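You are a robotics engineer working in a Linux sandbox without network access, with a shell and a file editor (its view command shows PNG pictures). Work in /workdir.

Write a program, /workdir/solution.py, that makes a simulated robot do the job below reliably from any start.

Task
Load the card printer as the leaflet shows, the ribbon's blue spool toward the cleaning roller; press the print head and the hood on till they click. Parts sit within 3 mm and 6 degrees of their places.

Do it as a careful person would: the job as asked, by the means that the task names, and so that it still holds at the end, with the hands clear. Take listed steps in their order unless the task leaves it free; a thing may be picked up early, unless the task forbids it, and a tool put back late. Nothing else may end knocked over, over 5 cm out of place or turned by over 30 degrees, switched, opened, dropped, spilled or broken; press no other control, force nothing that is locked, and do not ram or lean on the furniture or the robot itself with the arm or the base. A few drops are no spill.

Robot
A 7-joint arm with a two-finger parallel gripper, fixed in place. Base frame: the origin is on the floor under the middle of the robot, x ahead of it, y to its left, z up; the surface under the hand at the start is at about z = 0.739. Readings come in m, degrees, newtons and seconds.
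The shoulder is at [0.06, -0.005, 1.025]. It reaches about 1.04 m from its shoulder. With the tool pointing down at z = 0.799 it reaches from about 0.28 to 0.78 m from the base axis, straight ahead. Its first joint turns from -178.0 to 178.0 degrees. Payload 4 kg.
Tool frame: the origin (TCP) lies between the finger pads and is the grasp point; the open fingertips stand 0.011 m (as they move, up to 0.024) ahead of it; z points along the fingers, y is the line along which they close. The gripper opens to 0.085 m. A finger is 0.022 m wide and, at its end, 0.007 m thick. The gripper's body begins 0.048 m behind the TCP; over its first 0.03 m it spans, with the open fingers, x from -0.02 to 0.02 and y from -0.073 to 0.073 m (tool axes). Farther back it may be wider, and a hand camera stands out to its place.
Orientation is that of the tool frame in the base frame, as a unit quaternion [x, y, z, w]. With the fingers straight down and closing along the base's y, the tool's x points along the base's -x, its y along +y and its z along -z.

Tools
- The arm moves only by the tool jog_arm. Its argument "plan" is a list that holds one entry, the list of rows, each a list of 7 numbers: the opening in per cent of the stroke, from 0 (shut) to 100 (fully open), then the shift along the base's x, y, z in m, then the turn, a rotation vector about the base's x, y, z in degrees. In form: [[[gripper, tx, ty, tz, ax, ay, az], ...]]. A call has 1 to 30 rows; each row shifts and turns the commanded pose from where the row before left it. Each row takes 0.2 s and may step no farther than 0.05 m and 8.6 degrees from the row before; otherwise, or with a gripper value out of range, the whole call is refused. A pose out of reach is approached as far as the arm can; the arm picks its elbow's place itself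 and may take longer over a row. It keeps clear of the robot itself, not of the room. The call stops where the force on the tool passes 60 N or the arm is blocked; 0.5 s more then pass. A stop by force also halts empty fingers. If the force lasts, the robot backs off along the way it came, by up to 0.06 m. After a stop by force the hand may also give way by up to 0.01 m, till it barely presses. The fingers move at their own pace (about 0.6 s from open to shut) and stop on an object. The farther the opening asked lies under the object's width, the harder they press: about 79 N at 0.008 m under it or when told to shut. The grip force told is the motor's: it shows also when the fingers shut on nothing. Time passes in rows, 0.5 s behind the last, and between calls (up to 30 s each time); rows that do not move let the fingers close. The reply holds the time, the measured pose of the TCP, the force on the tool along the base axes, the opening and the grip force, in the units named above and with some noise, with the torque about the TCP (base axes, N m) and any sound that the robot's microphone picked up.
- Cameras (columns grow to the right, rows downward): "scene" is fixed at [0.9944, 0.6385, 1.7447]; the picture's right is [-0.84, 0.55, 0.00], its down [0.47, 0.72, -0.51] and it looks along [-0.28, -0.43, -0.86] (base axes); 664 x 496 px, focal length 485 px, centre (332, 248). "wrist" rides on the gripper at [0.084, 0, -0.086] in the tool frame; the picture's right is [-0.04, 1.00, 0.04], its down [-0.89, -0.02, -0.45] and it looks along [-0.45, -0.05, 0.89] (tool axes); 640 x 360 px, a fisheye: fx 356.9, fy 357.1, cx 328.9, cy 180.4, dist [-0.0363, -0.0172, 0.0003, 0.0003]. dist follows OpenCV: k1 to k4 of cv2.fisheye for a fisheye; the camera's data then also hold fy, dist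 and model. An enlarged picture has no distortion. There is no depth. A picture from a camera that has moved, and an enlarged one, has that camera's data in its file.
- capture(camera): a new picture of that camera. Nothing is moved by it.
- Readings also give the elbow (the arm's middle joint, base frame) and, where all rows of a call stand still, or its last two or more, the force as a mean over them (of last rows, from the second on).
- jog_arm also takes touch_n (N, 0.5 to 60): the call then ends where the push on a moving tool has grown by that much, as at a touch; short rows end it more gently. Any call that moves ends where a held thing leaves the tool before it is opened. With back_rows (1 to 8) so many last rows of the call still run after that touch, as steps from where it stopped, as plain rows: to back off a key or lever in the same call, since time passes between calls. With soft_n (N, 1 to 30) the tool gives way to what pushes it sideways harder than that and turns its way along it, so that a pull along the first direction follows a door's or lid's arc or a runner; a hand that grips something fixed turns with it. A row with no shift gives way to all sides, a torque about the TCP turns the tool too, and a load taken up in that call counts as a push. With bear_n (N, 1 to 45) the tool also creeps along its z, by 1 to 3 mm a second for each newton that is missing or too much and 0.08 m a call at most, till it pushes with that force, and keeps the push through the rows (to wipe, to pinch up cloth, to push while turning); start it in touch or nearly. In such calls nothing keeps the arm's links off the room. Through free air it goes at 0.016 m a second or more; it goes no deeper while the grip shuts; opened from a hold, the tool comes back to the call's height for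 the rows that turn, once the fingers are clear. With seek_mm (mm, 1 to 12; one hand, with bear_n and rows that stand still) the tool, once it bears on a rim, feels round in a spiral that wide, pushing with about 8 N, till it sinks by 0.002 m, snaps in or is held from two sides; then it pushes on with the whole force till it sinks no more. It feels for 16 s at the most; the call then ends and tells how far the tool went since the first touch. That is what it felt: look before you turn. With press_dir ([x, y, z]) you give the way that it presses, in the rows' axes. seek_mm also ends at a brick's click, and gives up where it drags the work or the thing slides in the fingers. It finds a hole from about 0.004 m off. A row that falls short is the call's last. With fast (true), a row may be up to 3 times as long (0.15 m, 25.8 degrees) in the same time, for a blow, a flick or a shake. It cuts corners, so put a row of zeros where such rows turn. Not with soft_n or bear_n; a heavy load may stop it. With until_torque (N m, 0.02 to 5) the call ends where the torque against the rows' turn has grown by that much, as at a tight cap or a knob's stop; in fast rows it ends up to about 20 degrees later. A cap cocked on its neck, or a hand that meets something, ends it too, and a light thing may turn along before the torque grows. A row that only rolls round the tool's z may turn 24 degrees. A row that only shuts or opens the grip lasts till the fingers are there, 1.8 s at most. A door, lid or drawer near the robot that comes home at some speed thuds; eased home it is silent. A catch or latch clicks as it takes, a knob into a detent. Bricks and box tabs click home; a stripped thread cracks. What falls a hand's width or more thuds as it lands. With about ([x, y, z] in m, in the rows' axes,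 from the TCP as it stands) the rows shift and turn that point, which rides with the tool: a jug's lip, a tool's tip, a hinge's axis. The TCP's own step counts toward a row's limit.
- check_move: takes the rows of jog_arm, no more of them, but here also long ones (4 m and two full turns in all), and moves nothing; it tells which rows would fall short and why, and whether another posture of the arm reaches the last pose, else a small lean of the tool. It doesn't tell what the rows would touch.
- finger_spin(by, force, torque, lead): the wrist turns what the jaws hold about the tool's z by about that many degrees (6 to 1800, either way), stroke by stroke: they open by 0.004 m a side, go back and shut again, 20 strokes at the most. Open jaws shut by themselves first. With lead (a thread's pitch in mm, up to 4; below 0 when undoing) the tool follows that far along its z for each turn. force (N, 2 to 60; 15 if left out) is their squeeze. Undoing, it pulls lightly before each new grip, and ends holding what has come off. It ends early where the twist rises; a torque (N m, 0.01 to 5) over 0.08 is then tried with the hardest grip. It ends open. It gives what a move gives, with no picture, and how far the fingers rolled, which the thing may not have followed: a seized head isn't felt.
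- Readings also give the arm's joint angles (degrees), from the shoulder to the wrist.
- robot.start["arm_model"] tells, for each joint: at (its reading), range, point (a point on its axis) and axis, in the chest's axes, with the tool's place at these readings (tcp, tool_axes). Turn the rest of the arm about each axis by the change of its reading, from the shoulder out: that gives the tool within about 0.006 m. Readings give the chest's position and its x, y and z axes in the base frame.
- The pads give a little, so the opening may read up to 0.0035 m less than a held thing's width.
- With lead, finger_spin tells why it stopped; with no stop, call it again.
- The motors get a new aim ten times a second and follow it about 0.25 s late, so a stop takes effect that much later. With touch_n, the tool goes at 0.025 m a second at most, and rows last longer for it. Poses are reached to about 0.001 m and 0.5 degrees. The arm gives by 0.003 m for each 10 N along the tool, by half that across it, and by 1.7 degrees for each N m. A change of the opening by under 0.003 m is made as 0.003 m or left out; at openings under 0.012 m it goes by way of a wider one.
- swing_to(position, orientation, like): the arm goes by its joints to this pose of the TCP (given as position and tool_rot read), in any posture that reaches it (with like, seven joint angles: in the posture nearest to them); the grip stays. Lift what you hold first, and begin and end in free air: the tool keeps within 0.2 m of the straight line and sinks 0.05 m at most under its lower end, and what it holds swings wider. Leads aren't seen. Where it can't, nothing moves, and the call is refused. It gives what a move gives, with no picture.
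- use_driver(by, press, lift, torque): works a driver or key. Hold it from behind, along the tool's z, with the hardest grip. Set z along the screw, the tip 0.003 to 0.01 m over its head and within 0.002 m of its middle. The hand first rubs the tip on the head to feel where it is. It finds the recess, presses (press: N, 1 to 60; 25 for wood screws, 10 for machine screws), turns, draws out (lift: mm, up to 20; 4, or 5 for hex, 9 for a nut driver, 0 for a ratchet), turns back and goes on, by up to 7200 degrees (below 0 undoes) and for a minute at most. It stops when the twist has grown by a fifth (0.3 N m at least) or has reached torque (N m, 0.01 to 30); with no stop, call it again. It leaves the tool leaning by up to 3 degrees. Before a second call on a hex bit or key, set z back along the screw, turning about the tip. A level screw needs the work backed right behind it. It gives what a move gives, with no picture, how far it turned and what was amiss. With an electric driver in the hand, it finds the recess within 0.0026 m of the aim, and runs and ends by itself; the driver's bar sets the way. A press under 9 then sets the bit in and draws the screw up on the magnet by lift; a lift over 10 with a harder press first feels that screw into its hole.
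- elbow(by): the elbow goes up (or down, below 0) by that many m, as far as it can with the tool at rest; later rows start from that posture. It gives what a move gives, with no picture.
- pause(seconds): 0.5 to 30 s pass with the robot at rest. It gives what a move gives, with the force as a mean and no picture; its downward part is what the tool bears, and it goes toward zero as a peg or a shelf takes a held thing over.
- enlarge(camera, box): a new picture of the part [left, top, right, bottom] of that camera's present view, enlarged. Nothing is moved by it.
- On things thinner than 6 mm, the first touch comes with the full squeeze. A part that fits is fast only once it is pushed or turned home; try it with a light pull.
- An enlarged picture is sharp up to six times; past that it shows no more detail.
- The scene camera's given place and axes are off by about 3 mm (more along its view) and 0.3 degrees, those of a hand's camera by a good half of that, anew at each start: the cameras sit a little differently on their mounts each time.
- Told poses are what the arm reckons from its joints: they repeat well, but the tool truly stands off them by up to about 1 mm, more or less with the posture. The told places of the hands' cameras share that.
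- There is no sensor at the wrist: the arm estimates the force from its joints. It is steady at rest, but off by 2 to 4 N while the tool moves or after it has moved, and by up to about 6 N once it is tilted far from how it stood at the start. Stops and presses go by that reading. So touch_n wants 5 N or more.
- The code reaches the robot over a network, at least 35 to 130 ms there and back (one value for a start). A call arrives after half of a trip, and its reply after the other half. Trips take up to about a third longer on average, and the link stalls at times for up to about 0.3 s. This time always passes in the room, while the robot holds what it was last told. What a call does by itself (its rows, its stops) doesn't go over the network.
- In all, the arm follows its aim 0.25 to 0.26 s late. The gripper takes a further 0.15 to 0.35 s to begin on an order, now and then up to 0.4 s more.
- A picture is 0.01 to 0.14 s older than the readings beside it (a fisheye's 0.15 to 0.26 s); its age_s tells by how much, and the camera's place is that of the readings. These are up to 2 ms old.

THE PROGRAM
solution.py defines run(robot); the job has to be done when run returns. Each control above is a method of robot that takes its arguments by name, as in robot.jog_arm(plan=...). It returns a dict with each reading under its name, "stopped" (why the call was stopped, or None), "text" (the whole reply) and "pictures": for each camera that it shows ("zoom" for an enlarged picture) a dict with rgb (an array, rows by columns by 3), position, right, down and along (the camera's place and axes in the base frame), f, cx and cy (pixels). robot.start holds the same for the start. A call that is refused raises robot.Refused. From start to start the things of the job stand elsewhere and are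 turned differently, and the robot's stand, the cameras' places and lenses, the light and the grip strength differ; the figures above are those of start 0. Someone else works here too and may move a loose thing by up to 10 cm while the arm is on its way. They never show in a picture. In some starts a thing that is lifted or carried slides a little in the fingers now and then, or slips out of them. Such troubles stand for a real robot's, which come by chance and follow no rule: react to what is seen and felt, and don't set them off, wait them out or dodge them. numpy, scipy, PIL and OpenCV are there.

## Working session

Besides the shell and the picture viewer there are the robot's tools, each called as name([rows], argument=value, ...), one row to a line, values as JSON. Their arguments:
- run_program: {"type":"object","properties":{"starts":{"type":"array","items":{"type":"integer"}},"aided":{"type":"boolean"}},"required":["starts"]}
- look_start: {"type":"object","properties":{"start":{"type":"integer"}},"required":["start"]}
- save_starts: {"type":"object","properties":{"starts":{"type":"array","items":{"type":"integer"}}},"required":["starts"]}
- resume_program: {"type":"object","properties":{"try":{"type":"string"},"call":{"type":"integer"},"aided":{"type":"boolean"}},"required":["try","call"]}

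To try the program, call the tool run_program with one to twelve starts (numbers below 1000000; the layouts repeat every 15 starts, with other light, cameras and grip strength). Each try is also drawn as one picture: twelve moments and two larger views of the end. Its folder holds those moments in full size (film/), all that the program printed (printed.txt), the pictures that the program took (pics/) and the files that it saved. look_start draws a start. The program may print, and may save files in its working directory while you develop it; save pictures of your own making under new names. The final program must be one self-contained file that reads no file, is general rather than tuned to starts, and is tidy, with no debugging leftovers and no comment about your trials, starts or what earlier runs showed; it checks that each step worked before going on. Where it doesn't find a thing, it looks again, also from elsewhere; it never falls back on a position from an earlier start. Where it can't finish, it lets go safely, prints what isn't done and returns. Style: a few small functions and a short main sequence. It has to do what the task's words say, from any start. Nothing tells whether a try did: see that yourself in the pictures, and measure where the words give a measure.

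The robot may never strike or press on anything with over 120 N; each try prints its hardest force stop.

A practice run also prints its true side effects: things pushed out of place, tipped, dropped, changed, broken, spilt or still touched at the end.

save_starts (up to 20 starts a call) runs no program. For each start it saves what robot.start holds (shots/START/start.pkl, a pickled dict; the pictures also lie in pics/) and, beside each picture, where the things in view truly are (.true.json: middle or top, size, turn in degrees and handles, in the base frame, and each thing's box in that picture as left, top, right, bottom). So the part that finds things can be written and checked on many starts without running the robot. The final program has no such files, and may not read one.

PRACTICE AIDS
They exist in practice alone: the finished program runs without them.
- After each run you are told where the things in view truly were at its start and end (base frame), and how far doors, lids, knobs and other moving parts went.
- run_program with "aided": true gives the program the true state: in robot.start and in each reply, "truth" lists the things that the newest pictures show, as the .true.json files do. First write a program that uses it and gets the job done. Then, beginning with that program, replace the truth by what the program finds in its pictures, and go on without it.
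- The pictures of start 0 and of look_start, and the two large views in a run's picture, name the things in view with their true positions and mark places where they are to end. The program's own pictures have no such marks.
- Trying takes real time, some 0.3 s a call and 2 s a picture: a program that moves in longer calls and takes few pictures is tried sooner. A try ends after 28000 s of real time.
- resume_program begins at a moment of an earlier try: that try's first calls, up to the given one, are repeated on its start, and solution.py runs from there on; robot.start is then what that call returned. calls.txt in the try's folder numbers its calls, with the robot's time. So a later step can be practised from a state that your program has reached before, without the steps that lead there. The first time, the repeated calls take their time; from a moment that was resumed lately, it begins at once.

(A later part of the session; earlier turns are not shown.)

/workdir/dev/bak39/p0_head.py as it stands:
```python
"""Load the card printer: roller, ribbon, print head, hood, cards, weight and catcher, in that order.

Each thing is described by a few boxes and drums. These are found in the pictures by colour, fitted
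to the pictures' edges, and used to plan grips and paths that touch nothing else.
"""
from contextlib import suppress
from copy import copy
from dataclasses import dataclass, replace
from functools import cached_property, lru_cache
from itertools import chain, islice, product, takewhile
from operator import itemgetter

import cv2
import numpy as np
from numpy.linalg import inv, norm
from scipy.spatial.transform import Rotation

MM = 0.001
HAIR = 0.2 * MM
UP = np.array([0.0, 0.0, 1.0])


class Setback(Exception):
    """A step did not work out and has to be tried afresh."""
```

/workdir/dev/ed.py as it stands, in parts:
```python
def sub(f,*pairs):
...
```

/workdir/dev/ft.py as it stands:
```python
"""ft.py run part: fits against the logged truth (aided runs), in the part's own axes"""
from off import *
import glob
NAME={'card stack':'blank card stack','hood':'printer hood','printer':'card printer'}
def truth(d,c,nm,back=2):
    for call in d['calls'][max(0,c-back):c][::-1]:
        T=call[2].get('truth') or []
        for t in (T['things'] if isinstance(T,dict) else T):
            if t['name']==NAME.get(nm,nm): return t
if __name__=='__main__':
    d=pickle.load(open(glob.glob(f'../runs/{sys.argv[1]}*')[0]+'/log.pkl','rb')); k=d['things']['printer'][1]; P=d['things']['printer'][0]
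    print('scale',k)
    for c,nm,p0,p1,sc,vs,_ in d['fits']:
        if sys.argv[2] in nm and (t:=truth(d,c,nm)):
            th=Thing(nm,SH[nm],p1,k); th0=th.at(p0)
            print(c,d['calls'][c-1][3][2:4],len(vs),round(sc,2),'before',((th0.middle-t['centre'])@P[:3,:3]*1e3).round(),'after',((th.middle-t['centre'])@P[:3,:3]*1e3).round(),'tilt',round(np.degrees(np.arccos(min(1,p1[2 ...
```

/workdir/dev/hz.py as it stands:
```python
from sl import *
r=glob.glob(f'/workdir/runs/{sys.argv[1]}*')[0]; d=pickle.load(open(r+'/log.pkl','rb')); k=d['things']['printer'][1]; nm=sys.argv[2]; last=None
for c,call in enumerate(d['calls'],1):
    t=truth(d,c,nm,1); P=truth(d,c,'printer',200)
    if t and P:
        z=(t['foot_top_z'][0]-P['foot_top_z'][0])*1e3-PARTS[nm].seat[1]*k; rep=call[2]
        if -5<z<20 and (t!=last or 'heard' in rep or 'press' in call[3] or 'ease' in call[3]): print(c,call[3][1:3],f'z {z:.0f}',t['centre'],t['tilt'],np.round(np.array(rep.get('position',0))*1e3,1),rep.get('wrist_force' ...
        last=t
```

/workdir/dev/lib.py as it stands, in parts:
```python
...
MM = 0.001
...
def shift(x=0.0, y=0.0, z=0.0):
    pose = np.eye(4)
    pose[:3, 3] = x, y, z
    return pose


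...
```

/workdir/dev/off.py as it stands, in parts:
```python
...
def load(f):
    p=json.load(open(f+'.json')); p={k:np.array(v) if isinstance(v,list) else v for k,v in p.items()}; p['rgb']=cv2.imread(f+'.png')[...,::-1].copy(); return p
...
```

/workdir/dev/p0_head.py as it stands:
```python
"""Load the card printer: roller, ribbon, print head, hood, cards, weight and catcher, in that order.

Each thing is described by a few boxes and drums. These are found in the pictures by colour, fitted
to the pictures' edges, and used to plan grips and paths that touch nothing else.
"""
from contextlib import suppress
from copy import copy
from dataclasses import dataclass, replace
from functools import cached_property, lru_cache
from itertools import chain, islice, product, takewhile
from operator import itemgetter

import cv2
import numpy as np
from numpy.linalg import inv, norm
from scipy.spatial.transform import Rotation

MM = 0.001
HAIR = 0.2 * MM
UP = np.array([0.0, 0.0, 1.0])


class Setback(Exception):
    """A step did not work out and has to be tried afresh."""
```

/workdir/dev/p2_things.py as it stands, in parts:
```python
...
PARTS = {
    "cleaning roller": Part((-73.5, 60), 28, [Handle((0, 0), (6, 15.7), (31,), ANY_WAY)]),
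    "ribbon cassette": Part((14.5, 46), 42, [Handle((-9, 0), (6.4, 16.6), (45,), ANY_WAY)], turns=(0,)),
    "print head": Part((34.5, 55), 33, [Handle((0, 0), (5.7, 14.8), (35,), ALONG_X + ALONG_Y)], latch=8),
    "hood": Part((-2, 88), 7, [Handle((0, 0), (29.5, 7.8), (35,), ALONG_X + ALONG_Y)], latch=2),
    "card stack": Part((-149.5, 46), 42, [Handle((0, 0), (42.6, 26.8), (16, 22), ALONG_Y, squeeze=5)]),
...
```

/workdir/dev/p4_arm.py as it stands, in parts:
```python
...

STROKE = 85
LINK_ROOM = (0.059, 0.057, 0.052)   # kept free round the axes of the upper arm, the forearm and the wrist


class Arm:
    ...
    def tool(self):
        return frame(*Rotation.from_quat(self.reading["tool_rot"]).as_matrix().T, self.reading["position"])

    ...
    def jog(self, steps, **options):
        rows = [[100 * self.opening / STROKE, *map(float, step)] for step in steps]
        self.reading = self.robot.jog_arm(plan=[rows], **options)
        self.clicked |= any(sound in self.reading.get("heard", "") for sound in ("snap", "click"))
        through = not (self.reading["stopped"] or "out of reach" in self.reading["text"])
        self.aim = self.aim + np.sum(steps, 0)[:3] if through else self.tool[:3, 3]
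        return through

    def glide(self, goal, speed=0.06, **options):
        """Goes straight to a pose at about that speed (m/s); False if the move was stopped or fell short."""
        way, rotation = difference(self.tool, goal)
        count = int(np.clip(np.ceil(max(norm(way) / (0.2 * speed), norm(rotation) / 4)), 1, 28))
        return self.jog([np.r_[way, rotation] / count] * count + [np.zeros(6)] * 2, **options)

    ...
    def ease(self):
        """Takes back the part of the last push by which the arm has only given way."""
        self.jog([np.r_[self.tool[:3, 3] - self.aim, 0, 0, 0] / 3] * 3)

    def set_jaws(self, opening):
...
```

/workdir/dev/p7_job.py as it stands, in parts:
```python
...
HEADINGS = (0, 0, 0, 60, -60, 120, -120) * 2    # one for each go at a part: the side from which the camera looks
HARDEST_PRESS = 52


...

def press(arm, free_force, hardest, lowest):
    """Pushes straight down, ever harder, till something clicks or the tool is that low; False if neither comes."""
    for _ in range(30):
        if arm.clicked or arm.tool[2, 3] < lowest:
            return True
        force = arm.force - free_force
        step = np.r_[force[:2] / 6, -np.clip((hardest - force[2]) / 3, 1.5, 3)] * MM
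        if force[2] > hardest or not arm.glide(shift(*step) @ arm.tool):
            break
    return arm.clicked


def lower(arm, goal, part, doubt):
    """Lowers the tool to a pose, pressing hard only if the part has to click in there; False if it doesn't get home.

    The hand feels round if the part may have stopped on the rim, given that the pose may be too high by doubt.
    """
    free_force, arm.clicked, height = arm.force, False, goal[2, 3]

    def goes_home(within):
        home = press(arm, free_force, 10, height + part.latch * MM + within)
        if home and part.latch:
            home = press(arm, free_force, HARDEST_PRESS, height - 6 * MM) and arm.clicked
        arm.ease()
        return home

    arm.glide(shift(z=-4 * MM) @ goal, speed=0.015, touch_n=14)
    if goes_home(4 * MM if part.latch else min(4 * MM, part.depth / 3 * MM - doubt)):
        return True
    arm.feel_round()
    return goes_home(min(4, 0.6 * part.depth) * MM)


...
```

```bash
cd /workdir/dev; cat ed.py; mkdir -p bak43; cp p[0-9]_* bak43/; python3 - <<'E'
from ed import sub
sub('p4_arm.py','''        """Takes back the part of the last push by which the arm has only given way."""
        self.jog([np.r_[self.tool[:3, 3] - self.aim, 0, 0, 0] / 3] * 3)
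''','''        """Takes back the part of the last push by which the arm has only given way, but never so far that it pulls."""
        x, y, z = self.tool[:3, 3] - self.aim
        self.jog([np.r_[x, y, min(z, GIVE * (self.force[2] - 2)), 0, 0, 0] / 3] * 3)
''')
sub('p4_arm.py','''STROKE = 85
''','''STROKE = 85
GIVE = 0.3 * MM                     # of the arm, for each newton
''')
sub('p7_job.py','HARDEST_PRESS = 52\n','LIGHT_PRESS, FIRM_PRESS, HARDEST_PRESS = 10, 24, 52\n')
sub('p7_job.py',('def press(arm','def lower('),'''def press(arm, free_force, hardest, lowest):
    """Pushes straight down, ever harder, till something clicks or the tool is that low; False if neither comes.

    What clicks under a light push still gets a firm one.
    """
    for _ in range(30):
        if arm.tool[2, 3] < lowest:
            return True
        force = arm.force - free_force
        lacking = min(hardest, FIRM_PRESS if arm.clicked else hardest) - force[2]
        step = np.r_[force[:2] / 6, -np.clip(lacking / 3, 1.5, 3)] * MM
        if lacking < 0 or not arm.glide(shift(*step) @ arm.tool):
            break
    return arm.clicked


''')
sub('p7_job.py','press(arm, free_force, 10, height','press(arm, free_force, LIGHT_PRESS, height')
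E
sed -n '/^def press/,/^def insert/p' p7_job.py; python3 tr.py 043_start100 | tail -40
```

```text
def sub(f,*pairs):
    s=open('/workdir/dev/'+f).read()
    for a,b in zip(pairs[::2],pairs[1::2]):
        if isinstance(a,tuple):
            i=s.index(a[0]); j=s.index(a[1],i+1) if a[1] else len(s); s=s[:i]+b+s[j:]
        else:
            assert s.count(a)==1,(s.count(a),a); s=s.replace(a,b)
    open('/workdir/dev/'+f,'w').write(s)
def press(arm, free_force, hardest, lowest):
    """Pushes straight down, ever harder, till something clicks or the tool is that low; False if neither comes.

    What clicks under a light push still gets a firm one.
    """
    for _ in range(30):
        if arm.tool[2, 3] < lowest:
            return True
        force = arm.force - free_force
        lacking = min(hardest, FIRM_PRESS if arm.clicked else hardest) - force[2]
        step = np.r_[force[:2] / 6, -np.clip(lacking / 3, 1.5, 3)] * MM
        if lacking < 0 or not arm.glide(shift(*step) @ arm.tool):
            break
    return arm.clicked


def lower(arm, goal, part, doubt):
    """Lowers the tool to a pose, pressing hard only if the part has to click in there; False if it doesn't get home.

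    The hand feels round if the part may have stopped on the rim, given that the pose may be too high by doubt.
    """
    free_force, arm.clicked, height = arm.force, False, goal[2, 3]

    def goes_home(within):
        home = press(arm, free_force, LIGHT_PRESS, height + part.latch * MM + within)
        if home and part.latch:
            home = press(arm, free_force, HARDEST_PRESS, height - 6 * MM) and arm.clicked
        arm.ease()
        return home

    arm.glide(shift(z=-4 * MM) @ goal, speed=0.015, touch_n=14)
    if goes_home(4 * MM if part.latch else min(4 * MM, part.depth / 3 * MM - doubt)):
        return True
    arm.feel_round()
    return goes_home(min(4, 0.6 * part.depth) * MM)


def insert(bench, goal):
178 glide<set_down [0.1 -0.5 -22.0] g18 [569.3 -206.6 797.3] F[-1.1 0.6 4.9] gap30.8/80 stopped in row 10: the force on the tool changed by as much 
   185 PLAN print head w30 c19 tilt 10>10 goal [0.71 0.3 0.79]
   fit print head [57] 0.49 [0.0 -0.0 0.0] [0.0 -0.0 -0.1]
211 glide<lower [-0.1 -0.7 -41.0] g18 [712.1 293.0 861.4] F[3.5 2.2 -6.8] gap30.8/80 stopped in row 13: the force on the tool changed by as much 
226 glide<press [-1.0 -0.4 -3.0] g18 [711.4 292.3 851.0] F[0.8 -1.5 34.1] gap30.8/80  heard: snap
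   235 PLAN hood w60 c11 tilt 5>5 goal [0.7 0.27 0.82]
   fit hood [66] 0.44 [-0.4 -0.7 0.0] [-0.0 0.0 0.3]
   fit printer [70, 71] 0.50 [0.2 0.0 0.0] [-0.0 -0.0 -0.0]
259 glide<press [-0.1 0.0 -3.0] g48 [694.7 266.3 880.9] F[1.0 -0.7 13.0] gap61.2/80  heard: snap
   268 PLAN card stack w55 c8 tilt 0>0 goal [0.63 0.13 0.78]
   fit printer [77, 78] 0.47 [0.6 -0.3 0.0] [-0.0 0.0 -0.2]
   fit printer [79, 80] 0.36 [0.1 0.0 0.0] [-0.0 0.0 0.0]
   fit printer [81, 82] 0.48 [0.1 -0.1 0.0] [-0.0 0.0 0.0]
   302 PLAN card weight w22 c28 tilt 35>35 goal [0.63 0.13 0.82]
   fit printer [88, 89] 0.41 [0.0 0.1 0.0] [-0.0 0.0 -0.0]
   fit printer [90, 91] 0.42 [0.1 -0.2 0.0] [-0.0 0.0 0.0]
   338 PLAN card catcher w61 c51 tilt 25>26 goal [0.77 0.41 0.76]
   fit card catcher [99, 100] 0.33 [-0.1 -0.2 0.2] [0.1 -0.0 0.2]
   fit printer [99, 100] 0.25 [-0.8 -0.1 -0.0] [-0.0 0.0 0.1]
   fit card catcher [101, 102] 0.45 [-0.3 -0.4 -3.4] [0.3 -0.2 0.4]
   fit printer [101, 102] 0.16 [0.5 0.1 -0.0] [-0.0 0.0 -0.0]
366 glide<set_down [-0.4 0.3 -21.8] g57 [527.6 269.5 775.6] F[1.0 1.0 0.6] gap61.2/39 stopped in row 8: the force on the tool changed by as much a
   400 PLAN card weight w22 c22 tilt 1>0 goal [0.63 0.13 0.82]
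   fit card weight [118, 119] 0.43 [0.2 -0.0 -0.0] [-0.0 -0.0 0.4]
   fit printer [118, 119] 0.41 [0.8 -0.1 0.0] [-0.0 0.0 -0.1]
   fit printer [120, 121] 0.38 [0.3 -0.0 0.0] [-0.0 0.0 0.0]
   479 PLAN card catcher w61 c51 tilt 25>26 goal [0.77 0.41 0.76]
   fit card catcher [143] 0.37 [-0.3 0.1 -0.0] [-0.0 0.0 0.3]
   fit card catcher [144] 0.46 [-0.6 -2.6 0.0] [-0.0 0.0 0.2]
   fit card catcher [146, 147] 0.47 [0.0 -1.3 -11.6] [1.0 -0.3 -1.5]
   fit printer [146, 147] 0.25 [-0.4 -0.1 -0.0] [-0.0 0.0 -0.0]
   fit card catcher [148, 149] 0.46 [0.0 -0.2 -7.7] [0.2 -0.1 -0.5]
   fit printer [148, 149] 0.16 [0.5 0.2 -0.0] [0.0 0.0 -0.0]
507 glide<set_down [-0.3 -0.1 -22.0] g57 [526.5 268.9 788.8] F[1.1 1.7 -2.8] gap61.6/45 stopped in row 7: the force on the tool changed by as much a
   519 PLAN card catcher w61 c51 tilt 26>26 goal [0.77 0.41 0.76]
   fit card catcher [155] 0.49 [-0.7 -0.9 -0.0] [-0.0 0.0 -0.1]
   fit printer [157, 158] 0.29 [-0.0 0.0 -0.0] [-0.0 -0.0 -0.1]
   fit printer [159, 160] 0.17 [-0.2 -0.4 -0.0] [-0.0 0.0 0.0]
   fit printer [161, 162] 0.23 [0.1 0.2 0.0] [-0.0 -0.0 -0.0]
   fit printer [163, 164, 165] 0.31 [0.2 0.3 0.0] [0.0 -0.0 -0.0]
```

```bash
cd /workdir/dev; export OMP_NUM_THREADS=1; cat /workdir/runs/043_start100/printed.txt | head -20; python3 tr.py 043_start100 322 402 | cut -c1-170; python3 hz.py 043_start100 'card weight' | cut -c1-150 | head -30
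```

```text
card catcher: it sits too far askew in the fingers to be seated
card catcher: it sits too far askew in the fingers to be seated
The printer is loaded.
AUDIT roller 0,0,1/0,0 ssette 0,1,1/0,0  stack 0,-1,0/0,0 weight 0,0,0/0,0 atcher 0,2,1/0,0 t head -1,0,0/0,0 hood 0,0,1/1,0 leaflet 5/-8 leant [] seeks [425] maxF 39
322 glide<insert [-0.0 0.4 -24.7] g10 [631.2 122.9 863.6] F[1.2 1.1 -2.5] gap22.3/80 
   fit card weight [90, 91] 0.53 [-0.0 -0.3 0.3] [0.2 -0.0 -0.7]
   fit card weight [90, 91] 0.58 [-0.1 -0.7 0.3] [0.1 -0.5 -0.4]
   fit card weight [90, 91] 0.59 [-0.2 -1.0 0.7] [0.3 -0.5 -0.2]
   fit printer [90, 91] 0.42 [0.1 -0.2 0.0] [-0.0 0.0 0.0]
   324 SIGHT in hand [ 0.63 0.1 -0.6 ] [ 0.63 -0.25 0.04] printer [-0.02 -0.28] 0.01
325 glide<line_up [0.2 0.2 -1.4] g10 [631.2 122.6 862.1] F[1.3 0.6 -3.2] gap22.3/80 
326 glide<lower [0.2 0.5 -11.9] g10 [631.4 123.5 855.1] F[-1.2 -1.7 4.9] gap22.3/80 
327 ease<goes_home [0.1 -0.1 4.7] g10 [631.0 123.2 855.5] F[2.0 0.5 -1.0] gap22.3/80 
328 ease<let_go [-0.4 -0.3 0.4] g10 [631.0 123.2 855.6] F[1.6 0.2 -1.1] gap22.3/80 
329 settle<set_jaws [0.0 0.0 0.0] g30 [631.0 123.2 855.6] F[1.9 0.2 -1.2] gap30.1/0 
330 glide<let_go [-5.7 -33.4 49.5] g30 [624.6 89.7 904.8] F[1.8 1.9 -3.8] gap30.1/0 
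   fit printer [92, 93] 0.50 [0.2 0.1 0.0] [-0.0 0.0 -0.0]
   fit card weight [92, 93] 0.62 [0.0 0.8 -0.3] [0.1 0.7 1.0]
333 swing_to<swing<travel  [628.9 88.3 924.3] F[1.3 1.2 -3.1] gap30.1/0 
334 swing_to<swing<travel  [515.1 157.1 899.1] F[1.3 -0.5 -1.0] gap30.1/0 
335 swing_to<swing<travel  [467.2 235.1 943.7] F[-1.7 -1.2 -1.1] gap30.1/0 
336 settle<travel [0.0 0.0 0.0] g30 [466.4 235.5 943.4] F[-1.3 -1.5 -0.8] gap30.1/0 
   fit card catcher [94, 95] 0.66 [0.6 0.3 -0.0] [-0.0 0.0 -0.0]
   338 PLAN card catcher w61 c51 tilt 25>26 goal [0.77 0.41 0.76]
339 settle<set_jaws [0.0 0.0 0.0] g83 [466.5 235.4 943.4] F[-1.3 -1.4 -0.7] gap83.5/0 
340 swing_to<swing<travel  [525.0 252.4 861.3] F[1.0 0.6 -2.0] gap83.5/0 
341 swing_to<swing<travel  [513.1 248.1 825.3] F[1.3 0.7 -0.7] gap83.5/0 
342 settle<travel [0.0 0.0 0.0] g83 [512.7 248.2 825.1] F[0.6 0.6 -1.2] gap83.5/0 
   fit card catcher [96] 0.59 [-0.1 -0.1 0.0] [-0.0 0.0 0.1]
344 glide<pick [12.8 21.0 -54.4] g83 [525.4 269.2 770.5] F[0.6 0.0 -1.5] gap83.5/0 
   fit card catcher [97] 0.56 [-0.1 -0.2 0.0] [-0.0 0.0 0.2]
346 glide<pick [-0.2 -0.2 0.2] g83 [525.5 269.2 770.6] F[0.5 -0.1 -1.6] gap83.5/0 
347 settle<set_jaws [0.0 0.0 0.0] g57 [525.5 269.1 770.8] F[0.8 0.1 -0.8] gap61.2/39 
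348 glide<rise [0.0 0.0 35.0] g57 [525.5 269.6 805.7] F[0.7 -0.3 -4.1] gap61.2/39 
350 swing_to<swing<travel  [524.6 270.4 856.3] F[2.4 0.3 -3.1] gap61.2/39 
351 swing_to<swing<travel  [548.4 279.8 1048.6] F[-0.3 2.0 -4.2] gap61.2/38 
352 swing_to<swing<travel  [787.8 450.5 893.6] F[-0.5 0.8 -1.9] gap61.2/38 
353 swing_to<swing<travel  [778.7 444.8 836.5] F[-0.7 1.4 -3.7] gap61.2/38 
354 settle<travel [0.0 0.0 0.0] g57 [778.8 444.8 835.0] F[-0.2 1.3 -3.0] gap61.2/39 
   fit card catcher [99, 100] 0.33 [-0.1 -0.2 0.2] [0.1 -0.0 0.2]
   fit card catcher [99, 100] 0.52 [2.3 2.7 -3.8] [4.9 -2.6 1.0]
   fit card catcher [99, 100] 0.52 [2.3 2.9 -4.1] [4.8 -2.5 0.9]
   fit printer [99, 100] 0.25 [-0.8 -0.1 -0.0] [-0.0 0.0 0.1]
   356 SIGHT in hand [1.63 0.62 4.98] [-0.34 5.75 -0.55] printer [-0.76 -0.08] 0.14
357 settle<recover [0.0 0.0 0.0] g57 [778.7 444.8 834.9] F[-0.1 1.4 -3.0] gap61.2/39 
358 swing_to<swing<travel  [789.5 449.9 897.0] F[-0.4 0.9 -1.5] gap61.2/38 
359 swing_to<swing<travel  [531.8 274.5 1096.5] F[1.4 2.7 -3.2] gap61.2/39 
360 swing_to<swing<travel  [524.6 271.1 906.0] F[0.7 1.6 -1.7] gap61.2/38 
361 swing_to<swing<travel  [525.0 270.2 805.4] F[1.2 1.3 -1.0] gap61.2/39 
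362 settle<travel [0.0 0.0 0.0] g57 [525.1 270.4 805.9] F[1.3 1.1 -1.1] gap61.2/39 
   fit card catcher [101, 102] 0.45 [-0.3 -0.4 -3.4] [0.3 -0.2 0.4]
   fit card catcher [101, 102] 0.57 [-0.6 -0.9 -1.3] [-0.5 -0.4 0.3]
   fit card catcher [101, 102] 0.57 [1.7 1.9 -2.0] [3.8 -3.4 0.4]
   fit printer [101, 102] 0.16 [0.5 0.1 -0.0] [-0.0 0.0 -0.0]
   364 SIGHT in hand [-1.99 -0.17 1.1 ] [-0.41 -0.2 -0.36] printer [0.59 0.02] -0.08
365 glide<set_down [1.6 -0.1 -15.7] g57 [527.1 270.0 790.5] F[0.8 1.6 -1.8] gap61.2/38 
366 glide<set_down [-0.4 0.3 -21.8] g57 [527.6 269.5 775.6] F[1.0 1.0 0.6] gap61.2/39 stopped in row 8: the force on the tool changed by as much a
367 ease<let_go [0.0 0.0 0.0] g57 [526.4 270.3 775.9] F[1.6 1.1 0.5] gap61.2/38 
368 settle<set_jaws [0.0 0.0 0.0] g83 [526.9 270.4 775.5] F[1.5 0.8 -1.1] gap83.2/0 
369 glide<let_go [-9.0 -17.5 56.7] g83 [518.0 252.9 831.9] F[1.1 0.4 -1.2] gap83.2/0 
370 swing_to<swing<travel  [529.7 255.9 869.2] F[1.2 1.8 -2.7] gap83.2/0 
371 swing_to<swing<travel  [466.5 234.9 947.3] F[-1.6 2.2 -0.5] gap83.2/0 
372 settle<travel [0.0 0.0 0.0] g83 [466.6 234.9 947.0] F[-1.6 2.2 -0.6] gap83.2/0 
   fit card catcher [103, 104] 0.58 [1.1 0.8 -0.0] [-0.0 -0.0 -0.3]
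375 swing_to<swing<travel  [664.2 250.3 1053.0] F[-1.2 1.7 -1.9] gap83.2/0 
376 settle<travel [0.0 0.0 0.0] g83 [663.9 250.5 1053.1] F[-1.3 1.7 -1.9] gap83.2/0 
   fit printer [105, 106] 0.70 [-0.5 0.1 0.0] [-0.0 0.0 0.1]
   fit card weight [105, 106] 0.67 [-0.9 -1.0 1.8] [1.1 0.8 -2.2]
379 swing_to<swing<travel  [576.7 200.9 986.6] F[-2.2 2.4 0.5] gap83.2/0 
380 settle<travel [0.0 0.0 0.0] g83 [576.8 200.9 986.8] F[-2.1 2.5 0.4] gap83.2/0 
382 swing_to<swing<travel  [563.9 130.7 998.5] F[-2.3 3.0 -0.3] gap83.2/0 
383 settle<travel [0.0 0.0 0.0] g83 [564.0 131.0 998.4] F[-2.2 3.2 -0.3] gap83.2/0 
385 swing_to<swing<travel  [611.9 35.0 982.2] F[0.4 0.9 -2.5] gap83.2/0 
386 settle<travel [0.0 0.0 0.0] g83 [611.8 35.1 982.3] F[0.5 0.9 -2.5] gap83.2/0 
   fit printer [107, 108, 109] 0.57 [0.2 -0.2 -0.0] [0.0 0.0 0.0]
   fit card weight [107, 108, 109] 0.79 [0.6 0.4 0.2] [-1.2 -0.1 1.4]
388 swing_to<swing<travel  [594.8 118.6 1027.9] F[0.1 -0.3 -2.0] gap83.2/0 
389 settle<travel [0.0 0.0 0.0] g83 [594.8 118.4 1027.6] F[0.1 -0.4 -1.9] gap83.2/0 
   fit card weight [110, 111] 0.76 [0.6 2.1 -0.5] [-0.4 0.7 -1.1]
392 swing_to<swing<travel  [577.5 203.8 985.9] F[-1.3 0.4 0.7] gap83.2/0 
393 settle<travel [0.0 0.0 0.0] g83 [577.5 203.7 986.1] F[-1.3 0.3 0.8] gap83.2/0 
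395 swing_to<swing<travel  [565.3 133.6 998.2] F[-1.7 2.8 -0.8] gap83.2/0 
396 settle<travel [0.0 0.0 0.0] g83 [565.4 133.8 998.2] F[-1.7 2.9 -1.0] gap83.2/0 
398 swing_to<swing<travel  [613.3 37.1 982.4] F[-0.6 1.9 -2.3] gap83.2/0 
399 settle<travel [0.0 0.0 0.0] g83 [613.3 37.3 982.6] F[-0.7 2.0 -2.4] gap83.2/0 
   fit printer [112, 113, 114] 0.59 [-0.2 0.0 0.0] [-0.0 0.0 -0.0]
   fit card weight [112, 113, 114] 0.77 [-0.5 -1.6 0.6] [1.2 -1.1 0.7]
   400 PLAN card weight w22 c22 tilt 1>0 goal [0.63 0.13 0.82]
401 settle<set_jaws [0.0 0.0 0.0] g44 [613.2 37.3 982.5] F[-0.7 1.7 -2.5] gap45.2/0 
402 swing_to<swing<travel  [631.5 129.6 916.1] F[0.6 -0.3 0.6] gap45.2/0 
314 ['swing', 'travel'] z -1 [0.672, 0.561, 0.834] 0 [668.9 554.8 854. ] [2.6, 1.4, -5.7] 
322 ['glide', 'insert'] z 8 [0.633, 0.129, 0.843] 1 [631.2 122.9 863.6] [1.2, 1.1, -2.5] 
324 ['_l', 'sight_load'] z 7 [0.632, 0.129, 0.843] 1 0.0 None 
325 ['glide', 'line_up'] z 6 [0.632, 0.129, 0.842] 1 [631.2 122.6 862.1] [1.3, 0.6, -3.2] 
326 ['glide', 'lower'] z 0 [0.633, 0.13, 0.835] 0 [631.4 123.5 855.1] [-1.2, -1.7, 4.9] 
327 ['ease', 'goes_home'] z 0 [0.632, 0.129, 0.835] 0 [631.  123.2 855.5] [2.0, 0.5, -1.0] 
328 ['ease', 'let_go'] z 0 [0.632, 0.129, 0.835] 1 [631.  123.2 855.6] [1.6, 0.2, -1.1] 
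329 ['settle', 'set_jaws'] z 0 [0.632, 0.129, 0.835] 0 [631.  123.2 855.6] [1.9, 0.2, -1.2] 
367 ['ease', 'let_go'] z 0 [0.632, 0.129, 0.835] 0 [526.4 270.3 775.9] [1.6, 1.1, 0.5] 
418 ['glide', 'insert'] z 6 [0.632, 0.128, 0.842] 2 [631.1 125.9 862.2] [0.7, 0.0, -0.2] 
421 ['glide', 'line_up'] z 7 [0.632, 0.129, 0.843] 1 [631.3 126.9 863. ] [1.0, 0.3, -0.9] 
422 ['glide', 'lower'] z 0 [0.633, 0.128, 0.835] 0 [631.9 126.9 855.3] [1.2, 0.2, 7.1] 
423 ['glide', 'press'] z 0 [0.633, 0.128, 0.835] 0 [632.2 127.  855.1] [-0.8, 0.6, 10.3] 
424 ['ease', 'goes_home'] z 0 [0.633, 0.128, 0.835] 1 [632.  126.8 855.5] [1.0, 0.8, 2.7] 
425 ['feel_round', 'lower'] z 0 [0.632, 0.13, 0.835] 0 [631.1 128.5 855.1] [-2.9, -8.8, 6.0] 
427 ['ease', 'goes_home'] z 0 [0.632, 0.13, 0.835] 0 [631.1 128.5 855.2] [0.1, -0.6, -1.9] 
428 ['ease', 'let_go'] z 0 [0.632, 0.13, 0.835] 0 [631.1 128.4 855.3] [0.0, -0.4, -1.9] 
429 ['settle', 'set_jaws'] z 0 [0.632, 0.13, 0.835] 0 [631.1 128.4 855.4] [0.0, -0.4, -0.1] 
508 ['ease', 'let_go'] z 0 [0.632, 0.13, 0.835] 0 [526.3 268.7 788.6] [2.2, 1.2, -2.7] 
543 ['ease', 'goes_home'] z 0 [0.632, 0.13, 0.835] 0 [777.7 444.  792.2] [0.0, 0.7, 0.5] 
544 ['ease', 'let_go'] z 0 [0.632, 0.13, 0.835] 0 [777.9 444.  792.3] [0.3, 0.9, -0.1] 
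```

```bash
cd /workdir/dev; cat p5_bench.py
```

```text
# ---------------------------------------------------------------- the bench: what stands where, and ways round it

@lru_cache(maxsize=None)
def hand_points(gap):
    """Points over the hand, and the clearance that each of them needs."""
    shape = hand_shape(gap)
    sharp = shape.edges[(shape.edges[:, 2] * shape.edges[:, 3]).sum(1) < 0.8, 0]
    points = np.r_[shape.corners, sharp[::2], shape.skin[:250]]
    return points, np.clip((fingertip(gap) * MM - points[:, 2] - 0.03) / 8, 1.2 * MM, 8 * MM)


class Bench:
    def __init__(self, robot):
        self.robot, self.arm = robot, Arm(robot)
        self.shapes = {name: Shape(pieces) for name, pieces in PIECES.items()}
        self.mounts = {"wrist": np.eye(4), "scene": np.eye(4)}
        self.table_colours, self.things, self.overview, self.done, self.tried = {}, {}, [], [], []
        self.load = self.as_picked = self.refuge = None
        self.table, self.scale = 0.739, 0.98
        self.table_axes, self.table_spans = np.eye(3)[:2], np.array([(0.1, 1.2), (-1.1, 1.1)])
        self.camera = inv(self.arm.tool) @ camera_pose(robot.start["pictures"]["wrist"])

    def besides(self, *names):
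        return [thing for name, thing in self.things.items() if name not in names]

    def inside(self, points):
        """How far points lie within the table's sides, and within its ends."""
        along = points @ self.table_axes.T
        return np.minimum(along - self.table_spans[:, 0], self.table_spans[:, 1] - along)

    def spots(self, spacing):
        spots = grid(np.array([0.65, 0, self.table]), 0.55, 1.1, spacing)
        return spots[self.inside(spots).min(1) > 0]

    def seats(self, name):
        x, z = np.multiply(PARTS[name].seat, MM * self.scale)
        return [self.things["printer"].pose @ shift(x, 0, z) @ turn(z=way_round) for way_round in PARTS[name].turns]

    def seated(self, part, lenience=1):
        return any(part.near(seat, lenience * 3 * MM, lenience * 6) for seat in self.seats(part.name))

    def sunk(self, part):
        """How deep a part is in its pocket."""
        above_seat = part.foot - self.seats(part.name)[0][:3, 3]
        return max(0, PARTS[part.name].depth * MM - above_seat[2]) * (norm(above_seat[:2]) < 0.02)

    def on_table(self, thing):
        return thing.foot[2] < self.table + 8 * MM

    def note(self, thing):
        """Notes a thing's place; what is in the printer goes along with it."""
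        if thing.name == "printer":
            move = thing.pose @ inv(self.things["printer"].pose)
            self.things.update({name: self.things[name].at(move @ self.things[name].pose) for name in self.done})
        self.things[thing.name] = thing

    def look(self, camera="wrist", whole=False, at=None, radius=0.25):
        """Takes a picture: the camera's whole view, its middle, or what lies round a point."""
        start = self.robot.start["pictures"][camera]
        size = np.array(start["rgb"].shape[1::-1])
        if whole:
            middle, half = size / 2, size / 2
        elif at is None:
            middle, half = np.array([start["cx"], start["cy"]]), start["f"] * np.array([0.72, 0.4])
        else:
            middle = View(camera, start, self.mounts[camera], None, None).project(at)
            half = radius * start["f"] / norm(at - start["position"]) * size / size[1]
        half = np.minimum(half, size / 2)
        middle = np.clip(middle, half, size - half)
        reply = self.robot.enlarge(camera=camera, box=[int(edge) for edge in (*(middle - half), *(middle + half))])
        view = View(camera, reply["pictures"]["zoom"], self.mounts[camera], self.arm.limbs(), self.table_colours.get(camera))
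        if view.table_colour is None:
            pixels = view.project(grid(np.array([0.65, 0.05, self.table]), 0.25, 0.45, 0.01))
            colours = view.image[view.cells(pixels[view.frames(pixels)])]
            greenness = colours[:, 1] / (colours.sum(1) + 30)
            view.table_colour = self.table_colours[camera] = np.median(colours[greenness > np.percentile(greenness, 40)], 0)
        return view

    def slack(self, joints, tool, opening, obstacles, load=None):
        """The least room to spare round the arm, the hand and a load, whose pose is in the tool frame."""
        shoulder, elbow, wrist = self.arm.skeleton(joints)[0]
        points, needs = hand_points(round(min(opening, STROKE)))
        links = [spread(*ends, 0.015) for ends in ((shoulder, elbow), (elbow, wrist), (wrist, wrist + 0.11 * tool[:3, 2]))]
        points, needs = np.vstack([apply(tool, points), *links]), np.r_[needs, np.repeat(LINK_ROOM, list(map(len, links)))]
        if load:
            carried = apply(tool, load.outward(np.r_[load.shape.skin[:150], load.shape.edges[::8, 0]]))
            points, needs = np.r_[points, carried], np.r_[needs, np.zeros(len(carried))]
        distances = np.min([points[:, 2] - self.table, self.inside(points)[:, 1] - 0.03, room(points, obstacles)], 0)
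        return (distances - needs).min()

    def slack_at(self, tool, opening, obstacles):
        return self.slack(self.arm.postures(tool[None])[0], tool, opening, obstacles)

    def admits(self, tool, margin=0.0):
        """Whether the arm has the reach and the room for a pose."""
        return np.isfinite(self.arm.strain(tool[None])[0]) and self.slack_at(tool, self.arm.gap, self.besides()) > margin

    def can_bring(self, goal):
        """Whether the load can be brought to a pose, as it now sits in the fingers."""
        return all(self.admits(shift(z=height) @ goal @ inv(self.load.pose), -4 * MM) for height in (0, HOVER))

    def route(self, start, end):
        """Postures from start to end that go no higher than it takes to clear everything, above all with a load.

        Where the hand has no room to turn, as by a wall, the arm swings toward the table's middle for that.
        """
        @lru_cache(maxsize=None)
        def slack(*joints):
            tool = self.arm.skeleton(np.array(joints))[1]
            return self.slack(np.array(joints), tool, max(self.arm.gap, self.arm.opening), self.besides(), self.load)

        def clear(path, margin):
            return all(slack(*joints) > margin for a, b in zip(path, path[1:]) for joints in spread(a, b, 3))

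        def cost(option):
            margin, inward, (first, _), (last, _) = option
            return max(first, last) + (first + last) / 4 + 0.25 * inward + margin_costs[margin]

        margin_costs = {0.025: 0, 0.012: 0.08 if self.load else 0.4, 0: 0.75}
        options = product(margin_costs, (0, 0.4, 1), self.arm.ways_up(start), self.arm.ways_up(end))
        for margin, inward, (_, up), (_, down) in sorted(options, key=cost):
            across = [up[2], *(joints * (1 - inward * np.eye(7)[0]) for joints in (up[2], down[2])), down[2]]
            if all(clear(way, min(margin, slack(*way[0]) - 2 * MM)) for way in (up, down)) and clear(across, margin):
                path = [*up, *across, *down[::-1]]
                return [joints for a, b in zip(path, path[1:]) if norm(b - a) > 0.01
                        for joints in np.linspace(a, b, int(abs(b[0] - a[0]) // 50) + 2)[1:]]
        raise Setback("there is no clear way for the arm")

    def travel(self, tool):
        if not all(map(self.arm.swing, self.route(self.arm.joints, self.arm.nearest_posture(tool)))):
            raise Setback(f"the arm was stopped on its way: {self.arm.reading['stopped']}")
        self.arm.settle()

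    def withdraw(self):
        """Takes the hand high above the table."""
        self.travel(shift(0.6, self.arm.tool[1, 3] / 2, 1.17) @ turn(y=-17) @ turn(x=180))

    def look_down_on(self, point, distance, heading=0, slant=(0, 0), lowest=0.0):
        """Looks at a point with the hand's camera, as nearly as possible with that heading and slant (degrees)."""
        outward = np.degrees(np.arctan2(point[1], point[0]))
        options = np.array(list(product(range(-180, 180, 15), range(-45, 46, 15), range(-45, 46, 15), (0, 0.06, 0.12))))
        tools = np.array([shift(*point) @ turn(z=outward) @ turn(x + slant[0], y + slant[1]) @ shift(z=distance + extra)
                          @ turn(z=heading + yaw - 90) @ turn(x=180) @ inv(self.camera) for yaw, x, y, extra in options])
        costs = self.arm.strain(tools) + norm(options * (0.3, 1, 1, 150), axis=1)
        for i in np.argsort(costs)[:np.isfinite(costs).sum()]:
            if tools[i, 2, 3] > lowest and self.slack_at(tools[i], STROKE, self.besides()) > 0.02:
                self.travel(tools[i])
                return self.look()
        raise Setback("there is no place to look from")

    def find_table(self):
        """Finds the table's edges from high above it, as a wall may stand at either end; gives the pictures taken."""
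        self.arm.rise(max(0.0, 1.13 - self.arm.tool[2, 3]), speed=0.15)
        self.withdraw()
        views = [self.look(whole=True), self.look("scene", whole=True)]
        self.table_axes, self.table_spans = table_edges(np.array([*self.arm.tool[:2, 3], self.table]), views)
        return views

    def scan(self, heading):
        """Pictures of the whole table from high above it."""
        ys = np.linspace(*np.clip(self.table_spans[1] + (0.3, -0.3), -0.55, 0.55), 3)
        self.overview = [self.look_down_on(np.array([0.58, y, self.table]), 0.52, heading, lowest=1.1)
                         for y in sorted(ys, reverse=bool(self.arm.tool[1, 3] > ys.mean()))]
        self.overview.append(self.look("scene", whole=True))
        return self.overview

    def accept(self, finds, needed=FOUND, enough=SURE):
        """Goes through pairs of likeness and thing till one is good enough, and notes the best; False if it won't do."""
        best = (0, None)
        for find in finds:
            best = max(best, find, key=itemgetter(0))
            if best[0] > enough:
                break
        if best[0] > needed:
            self.note(best[1])
        return best[0] > needed

    def refine(self, thing, views):
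        return track(thing, SLIDING if self.on_table(thing) else FREE, views, self.besides(thing.name))

    def confirm(self, thing, views):
        """Looks for a thing close to where it is expected, and notes its place; False if it isn't seen."""
        return self.accept([self.refine(thing, views)], CONFIRMED)

    def search(self, thing, views, spots):
        """The best find for a thing that rests on one of the spots."""
        others = self.besides(thing.name)
        candidates = [guess for attitude in ATTITUDES.get(thing.name, [UPRIGHT])
                      for guess in guesses(thing, attitude, spots, views, others, 6)]
        return self.refine(best_fit(candidates, SLIDING, views, others)[1], views) if candidates else (0, None)

    def search_table(self, name):
        return self.search(Thing(name, self.shapes[name], UPRIGHT, self.scale), self.overview, self.spots(0.006))

    def search_nearby(self, thing, views):
        """Finds for a thing where it was, and then on the table round about."""
        yield self.refine(thing, views)
        yield self.search(thing, views, grid(np.array([*thing.middle[:2], self.table]), 0.2, 0.2, max(0.005, thing.radius / 20)))

    def search_fallen(self, thing, views):
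        """The best find for a thing round about in any attitude, also on top of others."""
        others = self.besides(thing.name)
        novel = [view.discounting(others) for view in views]
        spots = grid(np.array([*thing.middle[:2], self.table]), 0.18, 0.18, 0.008)
        raised = np.concatenate([spots + height * UP for height in np.arange(0.011, 0.125, 0.011)])
        spots = np.r_[spots, raised[room(raised, self.besides(thing.name, "leaflet")) < thing.radius / 3]]
        spots = spots[(room(spots + 0.03 * UP, others) > 0) & (self.inside(spots).min(1) > 0)]
        candidates = [guess for attitude in TUMBLED
                      for guess in guesses(thing, attitude, spots, novel, [], 20 if attitude is UPRIGHT else 5, apart=0)
                      if (room(guess.outward(guess.shape.skin[:100]), others) < -5 * MM).mean() < 0.15]
        score, found = close_in(candidates, novel, others) if candidates else (0, None)
        return track(found, FREE, views, others) if score > FOUND else (0, None)

    def check_on(self, things, views):
        """Follows up those of the things that the first picture should show, but doesn't."""
        for thing in things:
            shown = views[0].shows(thing.outward(thing.shape.skin[:100]), self.besides(thing.name))
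            if shown.mean() > 0.5 and likeness(thing, views[:1], self.besides(thing.name)) < SURE:
                self.accept(self.search_nearby(thing, views), SURE)

    def search_unsized(self, name, views, scales):
        """Each strip of the table has its own guesses, since the floor beside it may outshine a white thing."""
        others = self.besides(name)
        candidates = [guess for scale, strip in product(scales, np.array_split(self.spots(0.012), 4)) for guess in
                      guesses(Thing(name, self.shapes[name], UPRIGHT, scale), UPRIGHT, strip, views, others, 3)]
        score, found = size_up(candidates, views, others)
        if score < FOUND:
            raise Setback(f"the {name} is not to be seen")
        self.things[name] = found
        return found

    def calibrate(self, views, leeway, cameras, earlier_views):
        """Measures the printer, and with it the parts' size, the table's height and the cameras' true places."""
        printer, others = self.things["printer"], self.besides("printer")
        for reaches in ((12, 10, 8, 6, 5, 4), (3, 2, 1.5, 1, 1, 1)):
            printer, = fit({printer: leeway}, views, others, reaches, {camera: MOUNT_ERROR[camera] for camera in cameras})
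        if sum(likeness(printer, [view], others) < SURE for view in views) > 1:
            raise Setback("the pictures do not agree on the printer's place")
        self.things["printer"], self.scale, self.table = printer, printer.scale, printer.pose[2, 3]
        self.mounts.update({view.camera: view.mount for view in views})
        for view in earlier_views:
            view.mount = self.mounts[view.camera]

    def survey(self, heading):
        """Finds the table and everything on it."""
        wide = self.find_table() + self.scan(heading)
        printer = self.search_unsized("printer", self.overview, [0.98])
        from_afar = self.look("scene", at=printer.middle, radius=0.22)
        spots = grid(printer.pose[:3, 3], 0.04, 0.04, 0.004)
        seen = best_fit([printer, *guesses(printer, printer.pose, spots, [from_afar], [], 3)], SLIDING, [from_afar], [])[1]
        from_afar.mount = inv(from_afar.told) @ printer.pose @ inv(seen.pose) @ from_afar.pose
        self.calibrate([from_afar], FIXED, ["scene"], wide)
        leaflet = self.search_unsized("leaflet", wide, [1.03, 1.12])
        deck = printer.outward(np.array([-0.03, 0, 0.088]))
        views = [self.look_down_on(deck, 0.27, side, slant) for side, slant in
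                 ((-140, (0, 0)), (-70, (20, -15)), (0, (0, 15)), (0, (0, -25)), (70, (-20, -15)), (140, (0, 0)))]
        self.calibrate([*self.overview[:3], *views, from_afar], UNSIZED, ["wrist", "scene"], wide)
        self.accept([size_up([leaflet], wide + views, self.besides("leaflet"))])
        for name in sorted(ATTITUDES, key=lambda name: -self.shapes[name].size.prod()):
            self.accept([self.search_table(name)])
```

```bash
cd /workdir/dev; export OMP_NUM_THREADS=1; cat > se.py <<'E'
from sl import *
import glob
np.set_printoptions(precision=1,suppress=True)
for r in sorted(glob.glob('/workdir/runs/0[345][0-9]_*')):
    if int(r.split('/')[-1][:3])<int(sys.argv[1]): continue
    try: d=pickle.load(open(r+'/log.pkl','rb'))
    except Exception: continue
    k=d['things']['printer'][1]; P=None; out=[]
    for c,nm,p0,p1,sc,vs,oth in d['fits']:
        st=d['calls'][c-1][3]
        if nm in PARTS and 'printer' in oth and ('check_seat' in st or 'sits_home' in st):
            P=oth['printer'][0]; x,z=np.multiply(PARTS[nm].seat,MM*k)
            e=(inv(P@shift(x,0,z))@p1)[:3,3]*1e3
            if norm(e)>1.8: out.append(f"{nm[-6:]}{'*' if 'sits_home' in st else ''} {e}")
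    print(r.split('/')[-1],*out)
E
python3 se.py 39; sed -n '/^class Thing/,/^def /p' p1_geometry.py p2_things.py; grep -n "PARTS" -A12 p2_things.py | head -60
```

```text
039_start67
039_start68
039_start69 roller [-0.6 -0.3  6. ] roller [-1.6 -0.9  5.3]
039_start70  stack [ 0.1 -0.4  3.2]  stack [ 1.9 -0.6  1.5] weight [ 0.5 -0.7  3.7] weight [1.1 0.9 1.3]
039_start71 atcher [ 1.7 -0.4  1.7]
039_start72
040_start69 roller [3.8 1.3 4.4] roller* [2.2 0.3 0.7] roller* [ 2.5 -0.1  1.3] roller* [2.5 0.1 1.2]  stack [-0.2  2.8  1.5] weight [0.7 9.5 2.2] weight* [ 1.1 10.   3.2] weight* [ 0.7 10.   2.9] weight [0.4 0.1 3.1] weight* [ 0.  -0.9  2.7] weight* [ 0.1 -0.7  2.8]
040_start70 roller [ 1.5 -1.6  0.5]
040_start73
040_start74
040_start84
040_start87
041_start75
041_start76
041_start77
041_start78
041_start79
041_start80 roller [-1.6 -0.6  1. ]  stack [2.2 0.6 0.8]
042_start81
042_start82
042_start83
042_start85
042_start86
042_start88  stack [ 1.6 -0.6  1.7] weight [-0.3  0.1  4.7] weight* [0.4 0.2 3.2] weight* [0.4 0.1 2.7]
043_start100  stack [ 2.  -0.7  1.6] weight* [-0.2  1.   3.1] weight* [0.4 0.9 3.2] weight [1.  0.6 1.9] weight* [0.9 1.  3.3] weight* [0.7 0.9 1.9] weight* [0.8 1.  2. ] atcher [ 1.2 -1.1  4.1]
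043_start101
043_start86  stack [ 1.7 -1.   1.7] weight [ 0.4 -0.5  2.1]
043_start89  stack [-1.2  2.2  1.7]
043_start91  stack [ 2.7 -0.6  0.4]
043_start99
class Thing:
    """A shape at its size and place."""

    name: str
    shape: Shape
    pose: np.ndarray
    scale: float = 1.0

    def outward(self, points):
        return apply(self.pose, points * self.scale)

    def inward(self, points):
        return (points - self.pose[:3, 3]) @ self.pose[:3, :3] / self.scale

    @cached_property
    def middle(self):
        return self.outward(self.shape.middle)

    @property
    def radius(self):
        return self.shape.radius * self.scale

    @property
    def foot(self):
        """The point under its middle at the height of its lowest corner."""
        return np.array([*self.middle[:2], self.outward(self.shape.corners)[:, 2].min()])

    def near(self, pose, distance, angle):
        return norm(self.at(pose).middle - self.middle) < distance and norm(difference(self.pose, pose)[1]) < angle

    def at(self, pose):
        return replace(self, pose=pose)

    def stepped(self, step):
        """Shifted and turned along the base's axes, and grown by the seventh number."""
        origin = self.pose[:3, 3]
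        return replace(self, pose=shift(*origin) @ nudge(step) @ shift(*-origin) @ self.pose,
                       scale=self.scale * (1 + step[6]))

    def resting(self, attitude, spot):
        """Turned as given, with its foot on the spot."""
        turned = self.at(frame(*attitude[:3, :3].T, (0, 0, 0)))
        return self.at(shift(*(spot - turned.foot)) @ turned.pose)

    def distance(self, points, within=0.1):
        distances = np.full(len(points), within)
        local = self.inward(points)
        near = (abs(local - self.shape.middle) < self.shape.size / 2 + within).all(1)
        if near.any():
            distances[near] = np.minimum(self.shape.distance(local[near]) * self.scale, within)
        return distances

    def plainness(self, edges, eye):
        """How plainly edges should show: fully on the contour, faintly at other corners, else not at all."""
        facing = np.einsum("ik,ijk->ij", self.inward(eye) - edges[:, 0], edges[:, 2:])
        return np.where(facing.prod(1) < 0, 1, 0.35 * ((edges[:, 2] * edges[:, 3]).sum(1) < 0.8))

    def hides(self, points, eye):
        hidden = norm(np.cross(self.middle - eye, unit(points - eye)), axis=1) < self.radius
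        if hidden.any():
            hidden[hidden] = self.shape.hides(self.inward(points[hidden]), self.inward(eye))
        return hidden


def room(points, things, within=0.1):
70:PARTS = {
71-    "cleaning roller": Part((-73.5, 60), 28, [Handle((0, 0), (6, 15.7), (31,), ANY_WAY)]),
72-    "ribbon cassette": Part((14.5, 46), 42, [Handle((-9, 0), (6.4, 16.6), (45,), ANY_WAY)], turns=(0,)),
73-    "print head": Part((34.5, 55), 33, [Handle((0, 0), (5.7, 14.8), (35,), ALONG_X + ALONG_Y)], latch=8),
74-    "hood": Part((-2, 88), 7, [Handle((0, 0), (29.5, 7.8), (35,), ALONG_X + ALONG_Y)], latch=2),
75-    "card stack": Part((-149.5, 46), 42, [Handle((0, 0), (42.6, 26.8), (16, 22), ALONG_Y, squeeze=5)]),
76-    "card weight": Part((-149.5, 84), 4, [Handle((0, 0), (11, 11), (8,), ANY_WAY)]),
77-    "card catcher": Part((152.5, 15.7), 8.5, [
78-        Handle((0, 0), (45.7, 29.7), (14, 22), ALONG_Y, squeeze=4),
79-        *(Handle((x, 0), (1.1, 20), (16,), ALONG_X, cost=60) for x in (-44.6, 44.6)),
80-        *(Handle((0, y), (30, 1.1), (16,), ALONG_Y, cost=60) for y in (-28.6, 28.6))], leans=(0, -9, 9)),
81-}
82-
--
85:ATTITUDES = {name: [UPRIGHT] for name in PARTS} | {
86-    "cleaning roller": [UPRIGHT, ON_SIDE], "print head": [turn(y=-88), UPRIGHT], "head rest": [UPRIGHT, ON_SIDE, ON_END]}
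87-TUMBLED = [UPRIGHT] + [turn(x=tilt) @ turn(z=side) for tilt in (20, 42, 66, 90, 135, 158, 180)
88-                       for side in range(0, 360, 45 if tilt < 60 else 90)]
89-
90-# Points over a finger's pad, from the middle of its tip.
91-PAD = MM * np.array(list(product(range(-10, 11, 2), [0], range(-35, 0, 2))))
92-
93-
94-def fingertip(gap):
95-    """How far the fingertips stand ahead of the tool's origin (mm) at an opening (mm)."""
96-    return np.sqrt(57 ** 2 - (gap / 2 - 6) ** 2) - 32.7
97-
```

```bash
cd /workdir/dev; export OMP_NUM_THREADS=1; cat > sz.py <<'E'
from sl import *
import glob
np.set_printoptions(precision=1,suppress=True)
for n in sys.argv[1:]:
    r=glob.glob(f'/workdir/runs/{n}')[0]; d=pickle.load(open(r+'/log.pkl','rb')); k=d['things']['printer'][1]; N=len(d['calls'])
    P=truth(d,N,'printer',400)
    print(n,f"k {k:.4f} table est {d['things']['printer'][0][2,3]*1e3:.1f}",P['foot_top_z'],P['size'], 'tilt', np.degrees(d['things']['printer'][0][2,:2]), 'xy err', (d['things']['printer'][0][:2,3]-P['centre'][:2])*1e3)
    for nm in('card stack','card weight','card catcher','hood'):
        t=truth(d,N,nm,400); print('   ',nm,t['foot_top_z'],t['size'],t['centre'],d['things'][nm][0][:3,3]*1e3)
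E
python3 sz.py 043_start100 042_start88 043_start101 041_start75 040_start69
```

```text
043_start100 k 1.0227 table est 734.7 [0.735, 0.832] [0.422, 0.153, 0.097] tilt [-0.  0.] xy err [-1.1 -0.3]
    card stack [0.782, 0.821] [0.088, 0.055, 0.039] [0.633, 0.129, 0.801] [633.  130.4 783.3]
    card weight [0.821, 0.849] [0.087, 0.055, 0.029] [0.632, 0.13, 0.835] [630.9 130.1 822.6]
    card catcher [0.751, 0.788] [0.094, 0.061, 0.037] [0.766, 0.408, 0.77] [764.2 408.  750.1]
    hood [0.825, 0.884] [0.186, 0.135, 0.059] [0.698, 0.265, 0.855] [697.1 265.  825.8]
042_start88 k 0.9387 table est 740.4 [0.74, 0.829] [0.388, 0.141, 0.089] tilt [0. 0.] xy err [0.3 0.2]
    card stack [0.783, 0.819] [0.08, 0.051, 0.036] [0.591, -0.056, 0.801] [591.7 -54.  785.2]
    card weight [0.819, 0.845] [0.08, 0.05, 0.026] [0.591, -0.055, 0.832] [590.6 -54.8 821.9]
    card catcher [0.755, 0.789] [0.086, 0.056, 0.034] [0.696, 0.208, 0.772] [695.6 207.8 754.1]
    hood [0.823, 0.877] [0.171, 0.124, 0.054] [0.642, 0.073, 0.85] [642.1  73.8 823.8]
043_start101 k 0.9385 table est 730.0 [0.73, 0.819] [0.388, 0.141, 0.089] tilt [-0. -0.] xy err [-0.1 -0.2]
    card stack [0.773, 0.809] [0.08, 0.051, 0.036] [0.625, 0.223, 0.791] [624.4 222.9 773. ]
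    card weight [0.809, 0.835] [0.08, 0.05, 0.026] [0.624, 0.222, 0.822] [624.3 222.4 809.5]
    card catcher [0.745, 0.779] [0.086, 0.056, 0.034] [0.631, 0.506, 0.762] [630.5 506.5 745.1]
    hood [0.813, 0.867] [0.171, 0.124, 0.054] [0.627, 0.361, 0.84] [626.7 360.9 813.3]
041_start75 k 1.0154 table est 739.7 [0.739, 0.836] [0.42, 0.152, 0.097] tilt [-0. -0.] xy err [ 0.2 -0.6]
    card stack [0.786, 0.825] [0.087, 0.055, 0.039] [0.724, 0.002, 0.805] [723.8   1.6 786.1]
    card weight [0.825, 0.853] [0.086, 0.054, 0.028] [0.724, 0.003, 0.839] [723.6   2.1 825.3]
    card catcher [0.756, 0.792] [0.093, 0.061, 0.037] [0.627, 0.294, 0.774] [627.9 293.6 755.1]
    hood [0.829, 0.888] [0.185, 0.134, 0.059] [0.677, 0.145, 0.858] [677.5 144.1 829. ]
040_start69 k 0.9526 table est 744.3 [0.744, 0.835] [0.394, 0.143, 0.091] tilt [-0. -0.] xy err [-1.7  0.3]
    card stack [0.788, 0.825] [0.082, 0.052, 0.036] [0.648, -0.032, 0.806] [649.8 -32.5 789.7]
    card weight [0.825, 0.851] [0.081, 0.051, 0.027] [0.647, -0.033, 0.838] [646.3 -32.6 827.1]
    card catcher [0.76, 0.794] [0.088, 0.057, 0.034] [0.632, -0.319, 0.777] [ 630.4 -319.8  759. ]
    hood [0.828, 0.884] [0.174, 0.126, 0.055] [0.64, -0.173, 0.856] [ 638.4 -172.7  825.3]
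```

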